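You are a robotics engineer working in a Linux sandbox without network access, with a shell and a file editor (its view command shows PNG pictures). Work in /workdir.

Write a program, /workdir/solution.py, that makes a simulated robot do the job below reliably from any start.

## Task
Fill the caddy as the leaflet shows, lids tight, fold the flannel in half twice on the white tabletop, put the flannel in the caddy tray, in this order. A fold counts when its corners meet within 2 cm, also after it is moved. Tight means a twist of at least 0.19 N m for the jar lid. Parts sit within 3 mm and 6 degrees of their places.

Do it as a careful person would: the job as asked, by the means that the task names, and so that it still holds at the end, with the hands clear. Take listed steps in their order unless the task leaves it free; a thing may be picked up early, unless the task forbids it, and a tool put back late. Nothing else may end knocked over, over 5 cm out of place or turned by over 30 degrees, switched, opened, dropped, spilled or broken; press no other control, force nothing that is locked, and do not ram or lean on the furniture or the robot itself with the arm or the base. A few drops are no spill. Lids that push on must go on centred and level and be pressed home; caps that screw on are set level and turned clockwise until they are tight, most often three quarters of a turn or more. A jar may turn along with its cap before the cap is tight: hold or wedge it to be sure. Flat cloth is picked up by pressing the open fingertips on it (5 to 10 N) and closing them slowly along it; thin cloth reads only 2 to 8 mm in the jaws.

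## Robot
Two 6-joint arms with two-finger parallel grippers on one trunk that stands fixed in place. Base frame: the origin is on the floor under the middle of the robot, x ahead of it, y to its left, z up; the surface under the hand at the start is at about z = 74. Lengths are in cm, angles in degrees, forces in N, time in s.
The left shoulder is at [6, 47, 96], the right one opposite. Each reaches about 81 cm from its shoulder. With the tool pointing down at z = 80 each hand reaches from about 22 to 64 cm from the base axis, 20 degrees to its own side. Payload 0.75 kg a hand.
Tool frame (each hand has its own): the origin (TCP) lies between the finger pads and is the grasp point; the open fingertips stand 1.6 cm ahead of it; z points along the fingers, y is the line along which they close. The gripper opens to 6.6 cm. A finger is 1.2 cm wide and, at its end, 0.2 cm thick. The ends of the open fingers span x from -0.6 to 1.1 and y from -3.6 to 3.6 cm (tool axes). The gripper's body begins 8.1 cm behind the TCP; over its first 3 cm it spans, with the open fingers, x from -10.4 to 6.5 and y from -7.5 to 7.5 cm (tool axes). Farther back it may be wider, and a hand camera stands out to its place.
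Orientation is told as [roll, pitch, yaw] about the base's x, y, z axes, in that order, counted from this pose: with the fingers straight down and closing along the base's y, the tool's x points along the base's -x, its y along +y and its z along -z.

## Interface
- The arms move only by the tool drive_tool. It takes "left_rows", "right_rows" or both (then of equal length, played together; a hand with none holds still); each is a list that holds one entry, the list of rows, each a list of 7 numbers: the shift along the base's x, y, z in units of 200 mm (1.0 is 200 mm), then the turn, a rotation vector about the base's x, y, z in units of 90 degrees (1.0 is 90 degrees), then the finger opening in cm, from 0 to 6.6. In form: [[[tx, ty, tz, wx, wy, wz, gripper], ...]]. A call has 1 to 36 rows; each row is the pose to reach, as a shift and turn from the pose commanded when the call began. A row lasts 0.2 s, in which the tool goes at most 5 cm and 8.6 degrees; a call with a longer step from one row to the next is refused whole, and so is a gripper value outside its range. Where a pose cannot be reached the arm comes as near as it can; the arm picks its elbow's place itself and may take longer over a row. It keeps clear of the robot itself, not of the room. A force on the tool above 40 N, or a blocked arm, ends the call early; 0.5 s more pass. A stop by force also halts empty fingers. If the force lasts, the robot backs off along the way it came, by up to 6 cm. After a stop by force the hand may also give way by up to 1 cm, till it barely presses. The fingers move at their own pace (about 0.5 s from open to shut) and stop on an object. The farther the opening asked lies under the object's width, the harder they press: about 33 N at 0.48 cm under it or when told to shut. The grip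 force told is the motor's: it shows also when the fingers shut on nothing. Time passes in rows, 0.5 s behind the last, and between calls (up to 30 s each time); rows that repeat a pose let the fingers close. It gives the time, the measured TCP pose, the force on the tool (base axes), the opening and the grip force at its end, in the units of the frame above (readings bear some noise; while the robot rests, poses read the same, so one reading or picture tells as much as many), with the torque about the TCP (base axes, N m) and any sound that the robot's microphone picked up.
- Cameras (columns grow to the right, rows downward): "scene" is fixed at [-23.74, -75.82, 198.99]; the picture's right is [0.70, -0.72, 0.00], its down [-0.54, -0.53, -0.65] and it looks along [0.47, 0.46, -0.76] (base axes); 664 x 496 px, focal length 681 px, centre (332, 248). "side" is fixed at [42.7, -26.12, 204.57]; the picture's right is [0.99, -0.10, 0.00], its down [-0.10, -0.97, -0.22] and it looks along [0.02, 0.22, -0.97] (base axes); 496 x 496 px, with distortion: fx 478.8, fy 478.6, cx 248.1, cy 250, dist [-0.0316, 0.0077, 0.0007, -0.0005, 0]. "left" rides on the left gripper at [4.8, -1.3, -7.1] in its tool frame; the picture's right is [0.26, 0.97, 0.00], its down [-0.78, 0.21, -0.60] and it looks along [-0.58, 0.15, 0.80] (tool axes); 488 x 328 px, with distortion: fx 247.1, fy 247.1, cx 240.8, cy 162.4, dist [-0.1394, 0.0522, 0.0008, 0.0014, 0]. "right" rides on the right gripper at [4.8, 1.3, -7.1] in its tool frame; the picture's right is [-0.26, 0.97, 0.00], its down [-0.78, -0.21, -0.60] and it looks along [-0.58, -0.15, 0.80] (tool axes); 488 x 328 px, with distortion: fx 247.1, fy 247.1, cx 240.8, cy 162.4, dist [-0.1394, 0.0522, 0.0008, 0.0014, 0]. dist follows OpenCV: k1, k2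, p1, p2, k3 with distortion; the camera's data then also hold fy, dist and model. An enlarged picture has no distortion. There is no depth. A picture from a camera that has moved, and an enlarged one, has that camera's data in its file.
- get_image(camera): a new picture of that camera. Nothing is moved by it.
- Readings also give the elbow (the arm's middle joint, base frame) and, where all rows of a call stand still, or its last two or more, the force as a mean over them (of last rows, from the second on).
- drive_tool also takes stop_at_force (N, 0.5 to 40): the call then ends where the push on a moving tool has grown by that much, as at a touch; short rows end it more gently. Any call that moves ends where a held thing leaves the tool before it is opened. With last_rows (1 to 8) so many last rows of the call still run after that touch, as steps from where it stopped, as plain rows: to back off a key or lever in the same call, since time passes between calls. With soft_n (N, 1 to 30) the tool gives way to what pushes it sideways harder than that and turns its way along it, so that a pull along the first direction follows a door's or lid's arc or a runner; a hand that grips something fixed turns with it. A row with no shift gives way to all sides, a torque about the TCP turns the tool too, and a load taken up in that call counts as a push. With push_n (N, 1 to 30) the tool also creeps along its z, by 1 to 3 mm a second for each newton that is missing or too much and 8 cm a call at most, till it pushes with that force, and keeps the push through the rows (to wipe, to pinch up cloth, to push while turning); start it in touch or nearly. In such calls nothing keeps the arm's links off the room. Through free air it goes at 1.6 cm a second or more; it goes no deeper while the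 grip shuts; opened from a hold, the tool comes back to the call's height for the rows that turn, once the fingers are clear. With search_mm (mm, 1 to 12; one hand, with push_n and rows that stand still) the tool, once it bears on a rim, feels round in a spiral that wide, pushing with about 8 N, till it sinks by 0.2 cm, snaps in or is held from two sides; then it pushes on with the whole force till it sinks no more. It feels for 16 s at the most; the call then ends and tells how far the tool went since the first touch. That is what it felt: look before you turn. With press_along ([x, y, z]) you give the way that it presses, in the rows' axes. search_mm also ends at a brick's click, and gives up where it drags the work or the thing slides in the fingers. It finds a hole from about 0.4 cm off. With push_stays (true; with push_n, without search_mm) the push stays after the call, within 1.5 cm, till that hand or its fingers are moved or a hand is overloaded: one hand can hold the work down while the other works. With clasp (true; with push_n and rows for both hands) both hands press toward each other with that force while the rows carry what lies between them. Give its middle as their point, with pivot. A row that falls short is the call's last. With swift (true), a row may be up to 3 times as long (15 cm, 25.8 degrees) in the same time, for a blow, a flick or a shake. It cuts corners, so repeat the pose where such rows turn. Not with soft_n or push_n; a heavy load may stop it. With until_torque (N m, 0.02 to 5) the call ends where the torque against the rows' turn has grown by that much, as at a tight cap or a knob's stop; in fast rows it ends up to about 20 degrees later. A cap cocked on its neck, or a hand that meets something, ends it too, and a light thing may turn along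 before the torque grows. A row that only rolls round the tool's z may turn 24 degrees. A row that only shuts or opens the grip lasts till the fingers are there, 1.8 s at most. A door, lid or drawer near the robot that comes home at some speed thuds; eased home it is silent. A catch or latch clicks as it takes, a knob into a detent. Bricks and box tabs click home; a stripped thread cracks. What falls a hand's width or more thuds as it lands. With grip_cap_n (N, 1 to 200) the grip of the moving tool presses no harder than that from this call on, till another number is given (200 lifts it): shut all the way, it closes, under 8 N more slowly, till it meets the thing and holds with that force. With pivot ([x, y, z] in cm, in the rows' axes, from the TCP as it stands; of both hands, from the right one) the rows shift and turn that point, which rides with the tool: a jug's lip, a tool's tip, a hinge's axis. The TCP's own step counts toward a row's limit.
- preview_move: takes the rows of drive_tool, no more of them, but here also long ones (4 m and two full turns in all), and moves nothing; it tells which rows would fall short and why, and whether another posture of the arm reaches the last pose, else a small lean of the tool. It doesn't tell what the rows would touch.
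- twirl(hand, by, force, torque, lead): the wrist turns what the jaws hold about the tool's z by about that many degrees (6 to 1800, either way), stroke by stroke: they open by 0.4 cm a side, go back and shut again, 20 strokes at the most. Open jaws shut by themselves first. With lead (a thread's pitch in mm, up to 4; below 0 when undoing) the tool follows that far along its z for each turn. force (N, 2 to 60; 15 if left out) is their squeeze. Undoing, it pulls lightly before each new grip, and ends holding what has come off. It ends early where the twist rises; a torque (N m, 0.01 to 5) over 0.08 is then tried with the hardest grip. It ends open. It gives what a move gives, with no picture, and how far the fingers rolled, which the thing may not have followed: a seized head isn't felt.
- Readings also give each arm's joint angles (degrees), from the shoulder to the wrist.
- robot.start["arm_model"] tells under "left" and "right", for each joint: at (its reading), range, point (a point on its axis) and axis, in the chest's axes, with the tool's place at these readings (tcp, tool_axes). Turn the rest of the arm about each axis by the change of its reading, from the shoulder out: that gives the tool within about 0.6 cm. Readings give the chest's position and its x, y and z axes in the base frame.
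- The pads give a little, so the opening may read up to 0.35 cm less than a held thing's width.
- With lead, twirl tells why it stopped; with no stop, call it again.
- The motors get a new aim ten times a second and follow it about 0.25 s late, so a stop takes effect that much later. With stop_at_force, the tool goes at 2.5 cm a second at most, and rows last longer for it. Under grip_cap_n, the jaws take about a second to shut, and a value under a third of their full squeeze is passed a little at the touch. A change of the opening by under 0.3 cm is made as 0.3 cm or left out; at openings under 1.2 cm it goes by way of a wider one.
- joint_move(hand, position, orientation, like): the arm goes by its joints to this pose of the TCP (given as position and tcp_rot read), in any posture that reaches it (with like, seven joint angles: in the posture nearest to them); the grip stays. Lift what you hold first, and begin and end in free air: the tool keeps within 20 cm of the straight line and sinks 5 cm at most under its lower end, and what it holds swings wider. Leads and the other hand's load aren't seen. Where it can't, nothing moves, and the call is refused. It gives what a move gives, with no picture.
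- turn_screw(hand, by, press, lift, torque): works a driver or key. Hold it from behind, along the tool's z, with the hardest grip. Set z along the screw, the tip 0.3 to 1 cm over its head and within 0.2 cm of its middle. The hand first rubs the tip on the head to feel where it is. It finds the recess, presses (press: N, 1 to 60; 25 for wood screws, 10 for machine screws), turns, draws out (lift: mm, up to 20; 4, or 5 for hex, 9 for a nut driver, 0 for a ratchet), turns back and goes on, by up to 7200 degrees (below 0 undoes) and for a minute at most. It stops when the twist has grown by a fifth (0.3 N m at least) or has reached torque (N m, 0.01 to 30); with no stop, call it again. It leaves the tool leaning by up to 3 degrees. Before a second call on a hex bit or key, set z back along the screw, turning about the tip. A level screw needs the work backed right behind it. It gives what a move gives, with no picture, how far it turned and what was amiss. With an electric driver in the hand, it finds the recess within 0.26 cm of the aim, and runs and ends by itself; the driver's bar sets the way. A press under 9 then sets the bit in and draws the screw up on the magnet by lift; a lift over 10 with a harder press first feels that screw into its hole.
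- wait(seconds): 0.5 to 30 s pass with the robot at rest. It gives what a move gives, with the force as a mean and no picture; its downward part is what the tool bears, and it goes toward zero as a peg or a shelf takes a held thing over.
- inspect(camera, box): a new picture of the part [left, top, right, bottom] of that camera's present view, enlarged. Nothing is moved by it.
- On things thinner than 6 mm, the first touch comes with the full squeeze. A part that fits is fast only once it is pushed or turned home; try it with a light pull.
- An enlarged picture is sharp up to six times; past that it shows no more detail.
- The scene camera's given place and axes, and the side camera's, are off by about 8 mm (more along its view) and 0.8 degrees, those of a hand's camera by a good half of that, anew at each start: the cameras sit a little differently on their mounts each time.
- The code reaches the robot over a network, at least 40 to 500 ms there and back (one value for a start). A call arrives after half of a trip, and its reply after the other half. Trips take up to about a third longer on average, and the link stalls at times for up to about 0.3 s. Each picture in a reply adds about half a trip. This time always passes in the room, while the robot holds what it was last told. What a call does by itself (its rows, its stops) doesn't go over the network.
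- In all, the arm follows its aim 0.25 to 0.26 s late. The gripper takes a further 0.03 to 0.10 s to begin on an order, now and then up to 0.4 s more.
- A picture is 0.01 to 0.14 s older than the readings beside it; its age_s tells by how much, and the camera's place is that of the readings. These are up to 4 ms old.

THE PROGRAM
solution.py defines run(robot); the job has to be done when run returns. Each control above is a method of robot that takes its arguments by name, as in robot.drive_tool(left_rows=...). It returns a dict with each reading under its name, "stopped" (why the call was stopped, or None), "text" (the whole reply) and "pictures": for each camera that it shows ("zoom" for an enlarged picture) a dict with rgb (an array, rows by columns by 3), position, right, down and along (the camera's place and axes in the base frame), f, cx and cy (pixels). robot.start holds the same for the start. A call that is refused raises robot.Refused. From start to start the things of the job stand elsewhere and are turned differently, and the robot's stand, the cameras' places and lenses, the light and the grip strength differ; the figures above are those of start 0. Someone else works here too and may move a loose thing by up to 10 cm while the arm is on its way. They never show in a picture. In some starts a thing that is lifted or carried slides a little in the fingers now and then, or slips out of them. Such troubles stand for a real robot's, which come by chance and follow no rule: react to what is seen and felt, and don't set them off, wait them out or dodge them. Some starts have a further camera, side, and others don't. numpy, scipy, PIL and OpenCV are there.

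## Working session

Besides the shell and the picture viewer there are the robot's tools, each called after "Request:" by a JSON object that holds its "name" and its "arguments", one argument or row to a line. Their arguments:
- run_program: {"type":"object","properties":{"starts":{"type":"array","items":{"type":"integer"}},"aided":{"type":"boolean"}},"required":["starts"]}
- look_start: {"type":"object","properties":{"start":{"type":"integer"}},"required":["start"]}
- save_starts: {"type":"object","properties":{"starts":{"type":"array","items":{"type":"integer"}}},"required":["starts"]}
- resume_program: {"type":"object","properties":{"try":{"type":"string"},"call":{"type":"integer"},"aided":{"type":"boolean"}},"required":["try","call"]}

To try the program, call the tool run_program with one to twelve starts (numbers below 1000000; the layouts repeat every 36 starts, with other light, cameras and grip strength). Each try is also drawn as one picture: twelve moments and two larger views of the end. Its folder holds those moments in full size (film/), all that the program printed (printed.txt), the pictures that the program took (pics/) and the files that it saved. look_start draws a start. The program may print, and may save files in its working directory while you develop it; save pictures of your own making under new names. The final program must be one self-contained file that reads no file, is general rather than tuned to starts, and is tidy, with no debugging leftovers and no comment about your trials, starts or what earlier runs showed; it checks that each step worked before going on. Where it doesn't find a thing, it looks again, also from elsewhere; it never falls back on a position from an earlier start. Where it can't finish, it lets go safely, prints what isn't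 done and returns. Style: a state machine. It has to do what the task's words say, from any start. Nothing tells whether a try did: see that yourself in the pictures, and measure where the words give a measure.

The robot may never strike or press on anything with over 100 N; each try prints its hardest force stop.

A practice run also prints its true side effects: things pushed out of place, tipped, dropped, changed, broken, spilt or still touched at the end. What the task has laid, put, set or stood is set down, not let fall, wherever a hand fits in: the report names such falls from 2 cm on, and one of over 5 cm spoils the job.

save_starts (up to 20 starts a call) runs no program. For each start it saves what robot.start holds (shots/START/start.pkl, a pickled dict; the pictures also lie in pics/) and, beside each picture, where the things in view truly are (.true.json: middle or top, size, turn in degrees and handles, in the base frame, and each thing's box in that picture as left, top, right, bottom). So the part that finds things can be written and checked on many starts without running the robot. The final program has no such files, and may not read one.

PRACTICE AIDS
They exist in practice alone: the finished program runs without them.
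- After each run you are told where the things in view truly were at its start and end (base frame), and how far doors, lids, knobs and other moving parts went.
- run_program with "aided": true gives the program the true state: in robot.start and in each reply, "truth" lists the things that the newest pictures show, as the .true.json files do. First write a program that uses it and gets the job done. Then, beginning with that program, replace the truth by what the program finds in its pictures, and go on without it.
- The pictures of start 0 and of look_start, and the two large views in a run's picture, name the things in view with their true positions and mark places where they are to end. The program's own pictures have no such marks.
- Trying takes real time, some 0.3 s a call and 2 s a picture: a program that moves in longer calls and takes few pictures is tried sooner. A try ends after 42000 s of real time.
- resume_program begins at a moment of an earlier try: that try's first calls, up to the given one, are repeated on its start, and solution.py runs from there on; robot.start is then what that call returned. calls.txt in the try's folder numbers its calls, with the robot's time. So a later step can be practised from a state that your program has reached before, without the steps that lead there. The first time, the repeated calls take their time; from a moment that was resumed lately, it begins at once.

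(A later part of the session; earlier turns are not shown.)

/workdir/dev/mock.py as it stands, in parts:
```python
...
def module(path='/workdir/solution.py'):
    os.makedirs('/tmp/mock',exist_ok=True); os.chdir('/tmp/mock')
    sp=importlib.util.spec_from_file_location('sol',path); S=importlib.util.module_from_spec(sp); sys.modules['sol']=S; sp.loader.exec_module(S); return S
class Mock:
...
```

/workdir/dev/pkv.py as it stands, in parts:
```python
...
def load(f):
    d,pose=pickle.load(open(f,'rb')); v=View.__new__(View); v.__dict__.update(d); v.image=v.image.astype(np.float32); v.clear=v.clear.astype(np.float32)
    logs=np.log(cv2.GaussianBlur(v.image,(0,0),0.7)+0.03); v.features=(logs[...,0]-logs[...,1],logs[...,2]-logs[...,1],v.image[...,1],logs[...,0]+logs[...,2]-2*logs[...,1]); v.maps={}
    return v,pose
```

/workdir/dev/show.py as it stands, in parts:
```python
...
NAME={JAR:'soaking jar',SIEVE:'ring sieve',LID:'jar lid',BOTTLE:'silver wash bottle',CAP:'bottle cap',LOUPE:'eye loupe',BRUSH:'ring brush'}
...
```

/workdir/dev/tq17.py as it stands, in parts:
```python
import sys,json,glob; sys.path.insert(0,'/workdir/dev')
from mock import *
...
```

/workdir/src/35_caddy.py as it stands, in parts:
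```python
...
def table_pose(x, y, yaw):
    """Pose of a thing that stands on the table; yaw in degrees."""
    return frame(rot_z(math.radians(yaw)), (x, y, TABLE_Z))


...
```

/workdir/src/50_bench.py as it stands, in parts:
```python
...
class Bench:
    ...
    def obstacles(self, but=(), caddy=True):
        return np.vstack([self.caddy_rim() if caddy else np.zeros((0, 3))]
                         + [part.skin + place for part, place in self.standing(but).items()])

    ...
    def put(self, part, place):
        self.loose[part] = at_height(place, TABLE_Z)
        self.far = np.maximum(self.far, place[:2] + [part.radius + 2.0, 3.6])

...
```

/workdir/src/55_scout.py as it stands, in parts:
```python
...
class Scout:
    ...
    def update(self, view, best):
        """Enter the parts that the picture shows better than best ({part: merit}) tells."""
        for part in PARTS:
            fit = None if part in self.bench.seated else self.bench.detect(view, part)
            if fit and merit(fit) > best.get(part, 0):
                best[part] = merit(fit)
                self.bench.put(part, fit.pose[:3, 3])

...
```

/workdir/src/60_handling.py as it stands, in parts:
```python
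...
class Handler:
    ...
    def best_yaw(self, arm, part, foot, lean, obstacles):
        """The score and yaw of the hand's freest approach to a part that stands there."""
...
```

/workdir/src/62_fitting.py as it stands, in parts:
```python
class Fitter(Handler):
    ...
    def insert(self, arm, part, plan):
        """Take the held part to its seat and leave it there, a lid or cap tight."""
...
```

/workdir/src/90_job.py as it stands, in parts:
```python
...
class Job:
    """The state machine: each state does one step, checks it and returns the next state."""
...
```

```bash
cd /workdir && cat src/75_folding.py src/77_stowing.py
```

```text
# ---------------------------------------------------------------- folding the flannel

AHEAD = np.array([1.0, 0.0, 0.0])
ASIDE = np.array([0.0, 1.0, 0.0])
HALF_SHEET = SHEET / 2


def edge_rotation(inward, lean, camera_inside):
    """The fingers close along an edge of the flannel and lean toward its inside."""
    return hand_rotation(heading(-inward if camera_inside else inward), math.radians(lean), heading(inward))


class Folder(Toucher):
    """Makes the first fold by pinching up the middle line, and the second by turning one end over like a page."""

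    LINES = np.arange(1.0, 24.0, 1.0)
    STRIP_X = 46.5
    # The left fingertip's way from the strip's corner, along and across the strip; it raises the fold at the last point.
    UNDER_FOLD = ((9.5, -1.2), (6.3, 1.2), (2.2, 4.6), (2.2, 2.7), (3.7, 3.5))
    # The way of the strip's end while it is turned over. For the left hand, then for the right one: how far the
    # fingertips are from the far end, their height, the hand's lean to its own side, and how far it trails.
    LIFTED = (28.7, 6.5, 60, 50, 28.4, 5.6, 8, 38)
    DRAWN = (21.0, 10.8, 60, 35, 22.0, 10.0, 8, 15)
    RISING = (DRAWN, (17.0, 10.8, 60, 0, 17.0, 10.0, 18, 0), (12.5, 8.9, 59, -25, 12.2, 7.9, 23, 0))
    SINKING = (RISING[-1], (9.0, 7.3, 58, -42, 8.7, 6.3, 26, 0), (3.2, 2.6, 54, -80, 4.2, 2.2, 30, 0),
               (2.2, 0.8, 50, -90, 3.2, 0.8, 30, 0))

    def sheet_place(self):
        """Where the open flannel is to lie for the first fold."""
        def demands(sheet):
            pinches = {arm: resting_at(edge_rotation(sheet.inward(side), 14, False), sheet.spot(side, 2.5))
                       for arm, side in zip(self.rig.arms, (LEFT, RIGHT))}
            tracks = self.sheet_tracks(sheet, {arm: carry(pose, TIP) for arm, pose in pinches.items()})
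            sweep = sheet.middle - 5 * AHEAD + 16.7 * with_height(circle(24), 0.0)
            return ({arm: [pinches[arm], *tracks[arm][::-4], *tracks[arm][:2]] for arm in tracks},
                    np.vstack([sheet.border, sweep]))

        options = [Outline.placed(x, y, 0, SHEET, SHEET) for y in self.LINES for x in (42.0, 40.4)]
        return self.first_fit(options, demands, "fold the flannel")

    def spread(self, sheet, goal):
        """Draw the open flannel to its place by the near corners, stretching it flat."""
        x, y = 3.0 - sheet.depth / 2, sheet.sides[NEAR] / 2 - 2.5
        self.drag(sheet, goal, {self.rig.left: (x, y, -90, 10), self.rig.right: (x, -y, 90, 10)}, 2.0,
                  float(np.clip((SHEET - sheet.sides[NEAR]) / 2 + 0.3, 0.3, 1.3)))

    def sheet_tracks(self, sheet, held):
        hang, apart = HALF_SHEET - 1.7, length(held[self.rig.left] - held[self.rig.right])
        knots = [(hang + 7, hang + 3.5, 20), (hang + 7, hang + 0.5, 14), (hang + 5.5, hang - 1.5, 10),
                 (hang - 1, hang - 3, 3), (6, 5.5, 0), (1.5, 0.3, 0), (0, 0.3, 0)]
        end = sheet.middle - 12 * AHEAD
        return {arm: lay_track(edge_rotation(-sign * ASIDE, 14, False),
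                               at_height(end + sign * apart / 2 * ASIDE, held[arm][2] + 0.35), -AHEAD, knots,
                               (1, 2, 6, 7, 7, 1))
                for arm, sign in zip(self.rig.arms, (1, -1))}

    def fold_sheet(self, sheet):
        """The first fold: each hand pinches up one end of the middle line. Returns where the strip should lie."""
        left, right = self.rig.arms
        sides = {left: LEFT, right: RIGHT}
        self.come_over({arm: resting_at(edge_rotation(sheet.inward(side), 14, False), sheet.spot(side, 2.5) + 13 * UP)
                        for arm, side in sides.items()}, 4.0)
        spots = {arm: self.look_down(arm, sheet, (side, NEAR, FAR)).spot(side, 2.5) for arm, side in sides.items()}
        outward = {arm: unit(spots[arm] - spots[self.rig.other(arm)]) for arm in spots}
        rotations = {arm: edge_rotation(-outward[arm], 14, False) for arm in spots}
        hold, held = self.land({arm: (rotations[arm], spots[arm] + 0.1 * UP) for arm in spots}, 4.0, 7.0,
                               {arm: 0.3 * outward[arm] for arm in spots})
        self.shut(hold)
        dbg('PINCH1', left.width, right.width)  #dbg
        self.check_layers(2, left, right)
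        self.rig.move_all({arm: resting_at(rotations[arm], held[arm] + (HALF_SHEET + 1.8) * UP) for arm in held}, 1.5)
        self.check_layers(2, left, right)
        tracks = self.sheet_tracks(sheet, held)
        self.rig.move_all({arm: track[0] for arm, track in tracks.items()}, 1.5)
        self.lay({arm: track[1:] for arm, track in tracks.items()}, -AHEAD)
        return Outline.placed(sheet.middle[0] - 6.3, sheet.middle[1], 0, HALF_SHEET, SHEET)

    @staticmethod
    def entry(strip):
        """The right hand's heading, and its fingertip's way in under the raised end and along to the open corners."""
        corner, along, across = strip.corners[1], strip.inward(RIGHT), strip.inward(NEAR)
        return unit(along - 0.1 * across), np.array([corner + a * along + c * across
                                                      for a, c in ((-0.6, 7.2), (2, 6.8), (3, 8), (3, 11.7))])

    def page_poses(self, strip, knot):
        """Both hands with the strip's near end in their fingers, at a knot of its way to the far end."""
        left, right = self.rig.arms
        corner, back = at_height(strip.corners[3], TABLE_Z), strip.inward(LEFT)
        across = np.cross(UP, back)
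        return {left: fingertips_at(edge_rotation(across, knot[2], True) @ rot_z(math.radians(knot[3])),
                                    corner + knot[0] * back + knot[1] * UP - 12.5 * across),
                right: fingertips_at(turn(across * math.radians(knot[7])) @ edge_rotation(-across, knot[6], False),
                                     corner + knot[4] * back + knot[5] * UP - 2.4 * across)}

    def page_demands(self, strip):
        turning = [self.page_poses(strip, knot) for knot in (*self.RISING, *self.SINKING)]
        turning.append({arm: shifted(pose, -4.5 * strip.inward(LEFT)) for arm, pose in turning[-1].items()})
        return {arm: [both[arm] for both in turning] for arm in self.rig.arms}

    def drawn_back(self, strip):
        """The places to which the strip may be drawn back, so that both hands reach its far end."""
        return [Outline(strip.corners + (strip.spot(LEFT, 0.0)[0] - x) * strip.inward(LEFT))
                for x in (51, 49.5, 48, 46.5, 45)]

    def strip_place(self):
        """Where the strip is to lie, lengthwise and with its fold on the left, for the second fold."""
        def demands(strip):
            way, points = self.entry(strip)
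            poses = self.page_demands(self.drawn_back(strip)[-2])
            poses[self.rig.right] += [self.spatula(way, point, Arm.OPEN, 54) for point in points[::3]]
            poses[self.rig.right].append(resting_at(*self.pinning_place(strip)))
            return poses, strip.border

        options = [Outline.placed(self.STRIP_X, y, -90, HALF_SHEET, SHEET) for y in self.LINES - 1]
        return self.first_fit(options, demands, "fold the flannel again")

    def turn_strip(self, strip, goal):
        self.drag(strip, goal, {self.rig.left: (0, 8, 0, 28), self.rig.right: (0, -11, 90, 18)}, 1.5, 0.35)

    @staticmethod
    def pinning_place(strip):
        """How and where the right hand holds the strip down while the left one gets under its fold."""
        along, across = strip.inward(RIGHT), strip.inward(NEAR)
        return (hand_rotation(heading(-across), math.radians(30)),
                strip.corners[1] + 4.5 * along + 9.5 * across + 0.2 * UP)

    def take_end(self, strip):
        """Take both layers of the strip's near end by their faces; returns the strip as last seen.

        The left hand gets under the first fold and raises it, so that the right one can get under the open corners.
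        Its fingertip slides partly toward the robot, for straight ahead it would dig into the table.
        """
        rig, (left, right) = self.rig, self.rig.arms
        along, across = strip.inward(RIGHT), strip.inward(NEAR)
        self.come_over({left: spatula_at(across, strip.corners[1] + 4 * along + 14 * UP, 5.0, 24),
                        right: shifted(resting_at(*self.pinning_place(strip)), 14 * UP + 6.5 * across)}, 5.0)
        strip = self.look_down(left, strip, (RIGHT, NEAR, FAR))
        spy_fold(self, 'begin')  #dbg
        along, across = strip.inward(RIGHT), strip.inward(NEAR)
        points = strip.corners[1] + np.array(self.UNDER_FOLD) @ [along, across]
        rig.move(left, spatula_at(across, points[0] + 8 * UP, 5.0, 52))
        hold, _ = self.land({right: self.pinning_place(strip)}, 4.0, 3.0)
        self.slip_under(left, across, points[:-1], 5.0, 58, 1.5)
        self.flatten_grip(left, across, 2)
        self.rise(hold, 5.0)
        spy_fold(self, 'grip', left)  #dbg
        self.check_layers(2, left)
        way, entry = self.entry(strip)
        rig.move(right, spatula_at(way, entry[0] + 6 * across + 11 * UP, 5.0, 35))
        rig.move(left, spatula_at(across, at_height(points[-1], TABLE_Z + 5.5), 0.0, 52), pace=1.0)
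        spy_fold(self, 'ramp', left)  #dbg
        self.slip_under(right, way, entry, Arm.OPEN, 54)
        spy_fold(self, 'clamp', right)  #dbg
        self.check_layers(2, left, right)
        return strip

    def turn_page(self, strip, knots, counts):
        left, right = self.rig.arms
        poses = [self.page_poses(strip, knot) for knot in between(knots, counts)[1:]]
        self.rig.follow({arm: [arm.joints_for(both[arm]) for both in poses] for arm in (left, right)}, touching=True)
        self.check_layers(2, left, right)

    def fold_strip(self, strip):
        """The second fold. Returns where the packet should lie."""
        rig, right = self.rig, self.rig.right
        strip = self.take_end(strip)
        rig.move_all(self.page_poses(strip, self.LIFTED), 1.0, touching=True)
        strip = self.first_fit(self.drawn_back(strip), lambda option: (self.page_demands(option), []),
                               "turn the flannel's end over", ((42, -1.0), (30, -1.0), (12, -3.0)))
        rig.move_all(self.page_poses(strip, self.DRAWN), 1.0, touching=True)
        spy_fold(self, 'back')  #dbg
        self.turn_page(strip, self.RISING, (6, 5))
        strip = self.look_down(right, strip, (LEFT, FAR), 9.0)
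        spy_fold(self, 'seen', strip)  #dbg
        rig.move_all(self.page_poses(strip, self.SINKING[0]), 0.8, touching=True)
        self.turn_page(strip, self.SINKING, (4, 8, 4))
        spy_fold(self, 'laid', self.page_poses(strip, self.SINKING[-1]))  #dbg
        self.let_page_go(-strip.inward(LEFT))
        spy_fold(self, 'end')  #dbg
        return Outline.placed(*strip.spot(LEFT, HALF_SHEET / 2)[:2], math.degrees(heading(-strip.inward(LEFT))),
                              HALF_SHEET, HALF_SHEET)

    def let_page_go(self, along):
        """The left hand draws its finger out sideways; the right one opens, tips its corners over and pats them."""
        rig, (left, right) = self.rig, self.rig.arms
        aside, begin = np.cross(UP, along), left.pose
        upper, widths = begin[:3, 1] * np.sign(begin[2, 1]), [1.0, 1.5] + [2.0] * 7
        rig.play({left: left.commands([left.joints_for(shifted(begin, width / 2 * upper + 0.7 * max(k - 2, 0) * aside))
                                       for k, width in enumerate(widths)])}, {left: widths})
        spy_fold(self, 'L')  #dbg
        begin, widths = right.pose, [1, 2, 3, 4, 5, 6]
        poses = [shifted(begin, 0.25 * min(k, 5) * UP + 0.5 * (k + 1) * along) for k in range(9)]
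        poses += [shifted(begin, height * UP + 4.7 * along - 0.3 * aside) for height in (0.9, 0.5, 0.1, 0.1, 0.7, 1.5)]
        rig.play({right: right.commands([right.joints_for(pose) for pose in poses])}, {right: widths})
        spy_fold(self, 'R')  #dbg
        rig.move_all({arm: shifted(arm.pose, 7 * UP + sign * 2 * aside - along)
                      for arm, sign in ((left, 1), (right, -1))}, 1.5)
# ---------------------------------------------------------------- putting the flannel into the tray

class Stower(Folder):
    """Takes the packet by its second fold, and carries it hanging into the tray."""

    DEPTH = 5.2
    SAWING = ((-1.0, -4.0), (0.4, -3.5), (3.2, 3.5), (DEPTH, 0.0))

    def scoop_way(self, packet):
        """The hand's heading and its fingertip's way; that runs to and fro, or the fold would cling and roll up."""
        return packet.inward(NEAR), np.array([packet.spot(NEAR, depth) + aside * packet.inward(LEFT)
                                              for depth, aside in self.SAWING])

    @staticmethod
    def holding_place(packet):
        """How and where the left hand holds the packet down while the right one gets under it."""
        way, across = packet.inward(NEAR), packet.inward(LEFT)
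        return (hand_rotation(heading(across), math.radians(30), heading(across - 0.6 * way)),
                packet.spot(LEFT, 2.4) + 3.0 * way + 0.4 * UP)

    def packet_place(self, packet):
        """Where the packet is to lie for the right hand to get under it; it is left where it is if that will do."""
        def demands(option):
            way, points = self.scoop_way(option)
            return ({self.rig.left: [resting_at(*self.holding_place(option))],
                     self.rig.right: [spatula_at(way, point, Arm.OPEN, 54) for point in points]}, option.border)

        options = [Outline.placed(x, y, yaw, HALF_SHEET, HALF_SHEET)
                   for y in self.LINES + 2 for x, yaw in ((47, 5), (49, 15), (48, 25))]
        return self.first_fit([packet] + options, demands, "take up the flannel")

    def slide_packet(self, packet, goal):
        self.drag(packet, goal, {self.rig.left: (-1, 0, -45, 12)}, Arm.OPEN)

    def clamp_fold(self, packet):
        """Get the right hand's finger under the fold, and close until all four layers are held."""
        rig, (left, right) = self.rig, self.rig.arms
        way, across = packet.inward(NEAR), packet.inward(LEFT)
        self.come_over({left: shifted(resting_at(*self.holding_place(packet)), 14 * UP + way - 4 * across),
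                        right: spatula_at(way, packet.spot(NEAR, 1.0) + 14 * UP, 5.0, 24)}, 5.0)
        packet = self.look_down(right, packet, (NEAR, LEFT))
        way, points = self.scoop_way(packet)
        rig.move(right, spatula_at(way, points[0] + 8 * UP, Arm.OPEN, 48), grip=Arm.OPEN)
        hold, _ = self.land({left: self.holding_place(packet)}, 4.0, 3.0)
        self.slip_under(right, way, points, Arm.OPEN, 54, 1.5)
        self.rise(hold, 5.0)
        self.scout.park(left)
        spy_stow(self, 'scoop', packet)  #dbg
        self.flatten_grip(right, way, 4)
        self.check_layers(4, right)
        return packet

    def take_up(self, packet):
        """Take the packet by its fold and lift it till it hangs; returns how far it hangs below the fingertips."""
        arm, packet = self.rig.right, self.clamp_fold(packet)
        way, hang = packet.inward(NEAR), packet.depth - self.DEPTH + 0.6
        tip, rotation = arm.tip, hand_rotation(heading(way) + math.pi / 2, math.radians(10), heading(way))
        options = [fingertips_at(rotation, at_height(tip, TABLE_Z + hang + 7) - 7 * way - aside * ASIDE)
                   for aside in range(3, 24, 3)]
        high = self.first_fit(options, lambda pose: ({arm: [pose]}, []), "lift the flannel")
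        self.rig.move(arm, shifted(arm.pose, 3 * UP - 1.5 * way), high, pace=1.5)
        spy_stow(self, 'hang', hang)  #dbg
        self.check_layers(4, arm)
        return hang

    def tray_track(self, hang):
        """The way along which the packet is drawn into the tray, and the hand's poses.

        They begin off to the packet's open side, so that its loose edges trail and do not fold under.
        """
        arm, caddy = self.rig.right, self.eyes.caddy
        tray = carry(caddy, [*TRAY_MIDDLE, CADDY_FLOOR + 0.2])

        def track(option):
            way, quarter, lean, outward = option
            rotation = (turn(np.cross(toward(arm.bearing(tray)), UP) * math.radians(outward))
                        @ hand_rotation(heading(way) + quarter * math.pi / 2))
            knots = [(hang + 5, hang + 2.5, lean or 5 * quarter), (hang + 3, hang, lean or 5 * quarter),
                     (hang - 2, hang - 3.5, lean or 10), (3, 4, 10), (1, 0.8, 10), (0, 0.8, 10)]
            poses = lay_track(rotation, tray + (hang - 8.5) * way - 0.4 * rotation[:, 0], way, knots, (3, 6, 6, 4, 1))
            return [shifted(pose, 0.5 * max(9 - k, 0) * at_height(rotation[:, 0], 0)) for k, pose in enumerate(poses)]

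        def effort(option):
            roll = abs(arm.joints_for(track(option)[-1])[5] - arm.q[5])
            return option[2] / 10 + option[3] / 6 + roll / 3 + 2 * abs(option[0] @ caddy[:3, 1]) + 2.5 * option[1]

        options = itertools.product((caddy[:3, 0], -caddy[:3, 0], -caddy[:3, 1]), (1, -1), (0, 10, 22), (0, 8, 16, 24))
        option = self.first_fit(sorted(options, key=effort), lambda option: (
            {arm: track(option)[::-3] + [track(option)[0], shifted(track(option)[-1], 2.1 * option[0] + 0.6 * UP)]}, []),
            "lay the flannel into the tray", self.MARGINS[1:])
        dbg('TRAY', option[0] @ caddy[:3, :2], option[1:])  #dbg
        return option[0], track(option)

    def uncurl(self, arm, pose):
        """Tip the hand and back; the hanging packet, which curls toward its underside, springs flat."""
        for angle in np.radians([-30, -22, -14]):
            tipped = fingertips_at(pose[:3, :3] @ rot_x(angle), carry(pose, TIP))
            if self.fits({arm: [tipped]}, [], *self.MARGINS[1]):
                self.rig.move(arm, tipped, pose, pace=1.5)
                dbg('UNCURL', math.degrees(angle))  #dbg
                return

    def look_past_cloth(self):
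        view = self.eyes.look("right")
        view.clear[cv2.dilate((view.material("purple") > 0.5).astype(np.uint8), np.ones((9, 9), np.uint8)) > 0] = 0
        return view

    def stow(self, packet):
        """Carry the packet into the tray, wherever the caddy now stands. Returns where it should lie."""
        arm = self.rig.right
        self.scout.find_caddy(self.look_past_cloth, 60)
        hang = self.take_up(packet)
        lifted = arm.pose
        try:
            self.scout.hover(arm, *(self.eyes.caddy[:2, 3] - (0, 7)), 32.0)
            if not self.scout.caddy_unmoved(self.look_past_cloth()):
                self.scout.find_caddy(self.look_past_cloth, 35, 7.0)
            way, track = self.tray_track(hang)
        except Trouble:
            self.scout.travel(arm, lifted, Scout.TRAVEL_Z + hang, pace=2.5)
            raise
        self.scout.travel(arm, shifted(track[0], 3 * UP), Scout.TRAVEL_Z + hang, pace=2.5)
        self.uncurl(arm, shifted(track[0], 3 * UP))
        self.check_layers(4, arm)
        self.lay({arm: track}, way)
        spy_stow(self, 'tray', way)  #dbg
        x, y, _ = carry(self.eyes.caddy, [*TRAY_MIDDLE, 0.0])
        return Outline.placed(x, y, math.degrees(heading(-way)), HALF_SHEET, HALF_SHEET)

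    def tuck_in(self, packet):
        """Slide a packet that lies partly on the tray's rim to the tray's middle. Returns where it should lie."""
        caddy = self.eyes.caddy
        yaw = heading(packet.forward)
        yaw -= wrap(4 * (yaw - heading(caddy[:3, 0]))) / 4
        goal = Outline.placed(*carry(caddy, [*TRAY_MIDDLE, 0.0])[:2], math.degrees(yaw), HALF_SHEET, HALF_SHEET)
        lead = 3.0 * unit(carry(inverse(packet.pose), goal.middle))
        self.drag(packet, goal, {self.rig.right: (*lead[:2], math.degrees(heading(lead)) % 180 - 90, 0)}, Arm.OPEN)
        return goal
```

```bash
cd /workdir && cat > dev/tq26.py <<'E'
import sys,json,glob; sys.path.insert(0,'/workdir/dev')
from mock import *
S=module(); S.dbg=lambda *a:None
def truth(n):
    T={}
    for f in glob.glob(f'/workdir/shots/{n}/*.true.json')+glob.glob(f'/workdir/shots/{n}/*/*.true.json'): T.update({t['name']:t for t in json.load(open(f))['things']})
    return T
for n in map(int,sys.argv[1:]):
    m=Mock(S); J=S.Job(m); T=truth(n); c=T['caddy']; J.eyes.caddy=S.table_pose(*c['centre'][:2],c['yaw']); s='%2d'%n
    for p in S.PARTS:
        if S.NAME[p] in T: J.bench.put(p,np.array(T[S.NAME[p]]['centre']))
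    for p in S.PARTS:
        if p not in J.bench.loose: s+=' ?'; continue
        pl=J.bench.loose[p]; best=max((J.fitter.best_yaw(J.rig.left,p,pl,l,J.bench.obstacles([p]))[0],l) for l in np.radians([0,12,-12,24,-24]))
        if best[0]<0.8: s+=' %s(%.0f,%.0f) %.1f/%.0f'%(p.name,*pl[:2],best[0],np.degrees(best[1]))
        del J.bench.loose[p]; J.bench.seated.append(p)
    print(s,end=' |')
E
(python3 dev/tq26.py $(seq 0 17) & python3 dev/tq26.py $(seq 18 35); wait); echo; (timeout 500 python3 dev/tq17.py $(seq 0 17) | grep -v HANDS > /tmp/a & timeout 500 python3 dev/tq17.py $(seq 18 35) | grep -v HANDS > /tmp/b; wait); cat /tmp/a /tmp/b | cut -c1-150
```

```text
 0 | 1 | 2 | 3 | 4 | 5 | 6 | 7 | 8 | 9 |10 |11 |12 |13 |14 |15 |16 |17 |18 |19 |20 |21 |22 |23 |24 |25 |26 cap(58,38) 0.6/12 |27 |28 |29 |30 |31 |32 |33 |34 |35 |
 0 B 2.0 E 51.0 P stay [[-1, 0], [-1, 0, 0], -30] body/obst/room [-1.5  1.4 -9. ]
 1 B 0.0 E 51.0 P stay [[-1, 0], [-1, 0, 0], -30] body/obst/room [-1.6  1.4 -9. ]
 2 B 5.0 E 49.5 P stay [[1, 0], [-1, 0, 0], -14] body/obst/room [-1.7  0.8 -9. ]
 3 B 4.0 E 51.0 P stay [[-1, 0], [-1, 0, 0], -14] body/obst/room [-1.7  1.2 -9. ]
 4 B 0.0 E 51.0 P stay [[-1, 0], [-1, 0, 0], -30] body/obst/room [-1.7  1.5 -9. ]
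 5 B 5.0 E 49.5 P stay [[-1, 0], [-1, 0, 0], -30] body/obst/room [-1.7  1.4 -9. ]
REACH right [ 57.3 -32.7  98.8] [ 16.  45.  34.  -1. 106. -97.]
 6 B 5.0 E 49.5 P stay [[1, 0], [-1, 0, 0]] body/obst/room [-1.8  1.  -9. ]
REACH right [ 57.3 -31.   98.8] [ 17.  47.  30.   2. 108. -66.]
REACH right [ 57.8 -30.9  96.3] [ 17.  48.  33.   2. 104. -66.]
 7 B 3.0 E 51.0 P stay [[-1, 0], [-1, 0, 0]] body/obst/room [-1.6  1.3 -9. ]
 8 B 3.0 E 51.0 P stay [[-1, 0], [-1, 0, 0], -30] body/obst/room [-1.6  1.1 -9. ]
 9 B 0.0 E 51.0 P stay [[1, 0], [-1, 0, 0], -30] body/obst/room [-1.5  0.9 -9. ]
10 B 1.0 E 51.0 P stay [[-1, 0], [-1, 0, 0], -22] body/obst/room [-1.5  1.1 -9. ]
11 B 0.0 E 51.0 P stay [[-1, 0], [-1, 0, 0], -30] body/obst/room [-1.4  1.5 -9. ]
12 B 4.0 E 51.0 P stay [[-1, 0], [-1, 0, 0], -14] body/obst/room [-1.7  1.5 -9. ]
13 B 1.0 E 51.0 P stay [[1, 0], [-1, 0, 0], -30] body/obst/room [-1.5  1.  -9. ]
REACH right [42.2  4.8 90.8] [ 61.  56.  31. -21.  79. -32.]
REACH right [37.1  0.9 98.8] [ 60.  45.  34.  -8.  95. -38.]
14 B 9.0 E 46.5 P [47.  5.  5.] [[1, 0], [-1, 0, 0], -22] body/obst/room [-2.2  1.1 -9. ]
15 B 0.0 E 51.0 P stay [[1, 0], [-1, 0, 0], -30] body/obst/room [-1.4  1.  -9. ]
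16 B 0.0 E 51.0 P stay [[-1, 0], [-1, 0, 0], -30] body/obst/room [-1.4  1.4 -9. ]
17 B 0.0 E 51.0 P stay [[-1, 0], [-1, 0, 0], -30] body/obst/room [-1.4  1.5 -9. ]
18 B 0.0 E 51.0 P stay [[-1, 0], [-1, 0, 0], -30] body/obst/room [-1.4  1.5 -9. ]
19 B 2.0 E 51.0 P stay [[1, 0], [-1, 0, 0], -30] body/obst/room [-1.6  1.1 -9. ]
20 B 0.0 E 51.0 P stay [[-1, 0], [-1, 0, 0], -30] body/obst/room [-1.6  1.2 -9. ]
21 B 4.0 E 51.0 P stay [[-1, 0], [-1, 0, 0]] body/obst/room [-1.7  1.2 -9. ]
22 B 4.0 E 51.0 P stay [[1, 0], [-1, 0, 0], -30] body/obst/room [-1.7  0.8 -9. ]
23 B 2.0 E 51.0 P stay [[-1, 0], [-1, 0, 0], -30] body/obst/room [-1.7  1.6 -9. ]
REACH right [42.2  4.8 90.8] [ 61.  56.  31. -21.  79. -32.]
REACH right [37.1  0.9 98.8] [ 60.  45.  34.  -8.  95. -38.]
24 B 8.0 E 46.5 P [47.  5.  5.] [[-1, 0], [-1, 0, 0], -30] body/obst/room [-2.1  1.4 -9. ]
25 B 0.0 E 51.0 P stay [[-1, 0], [-1, 0, 0], -30] body/obst/room [-1.6  1.3 -9. ]
26 B 0.0 E 51.0 P stay [[-1, 0], [-1, 0, 0], -30] body/obst/room [-1.5  1.4 -9. ]
27 B 0.0 E 51.0 P stay [[1, 0], [-1, 0, 0], -30] body/obst/room [-1.7  1.3 -9. ]
28 B 3.0 E 51.0 P stay [[-1, 0], [-1, 0, 0], -30] body/obst/room [-1.7  1.  -9. ]
29 B 2.0 E 51.0 P stay [[-1, 0], [-1, 0, 0], -30] body/obst/room [-1.7  0.9 -9. ]
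30 B 2.0 E 51.0 P stay [[-1, 0], [-1, 0, 0], -30] body/obst/room [-1.6  1.3 -9. ]
31 B 2.0 E 51.0 P stay [[1, 0], [-1, 0, 0], -30] body/obst/room [-1.6  1.1 -9. ]
32 B 4.0 E 51.0 P stay [[-1, 0], [-1, 0, 0]] body/obst/room [-1.7  0.7 -9. ]
33 B 0.0 E 51.0 P stay [[1, 0], [-1, 0, 0], -30] body/obst/room [-1.5  0.9 -9. ]
34 B 3.0 E 51.0 P stay [[1, 0], [-1, 0, 0], -22] body/obst/room [-1.8  1.3 -9. ]
35 B 3.0 E 51.0 P stay [[-1, 0], [-1, 0, 0], -30] body/obst/room [-1.5  1.2 -9. ]
```

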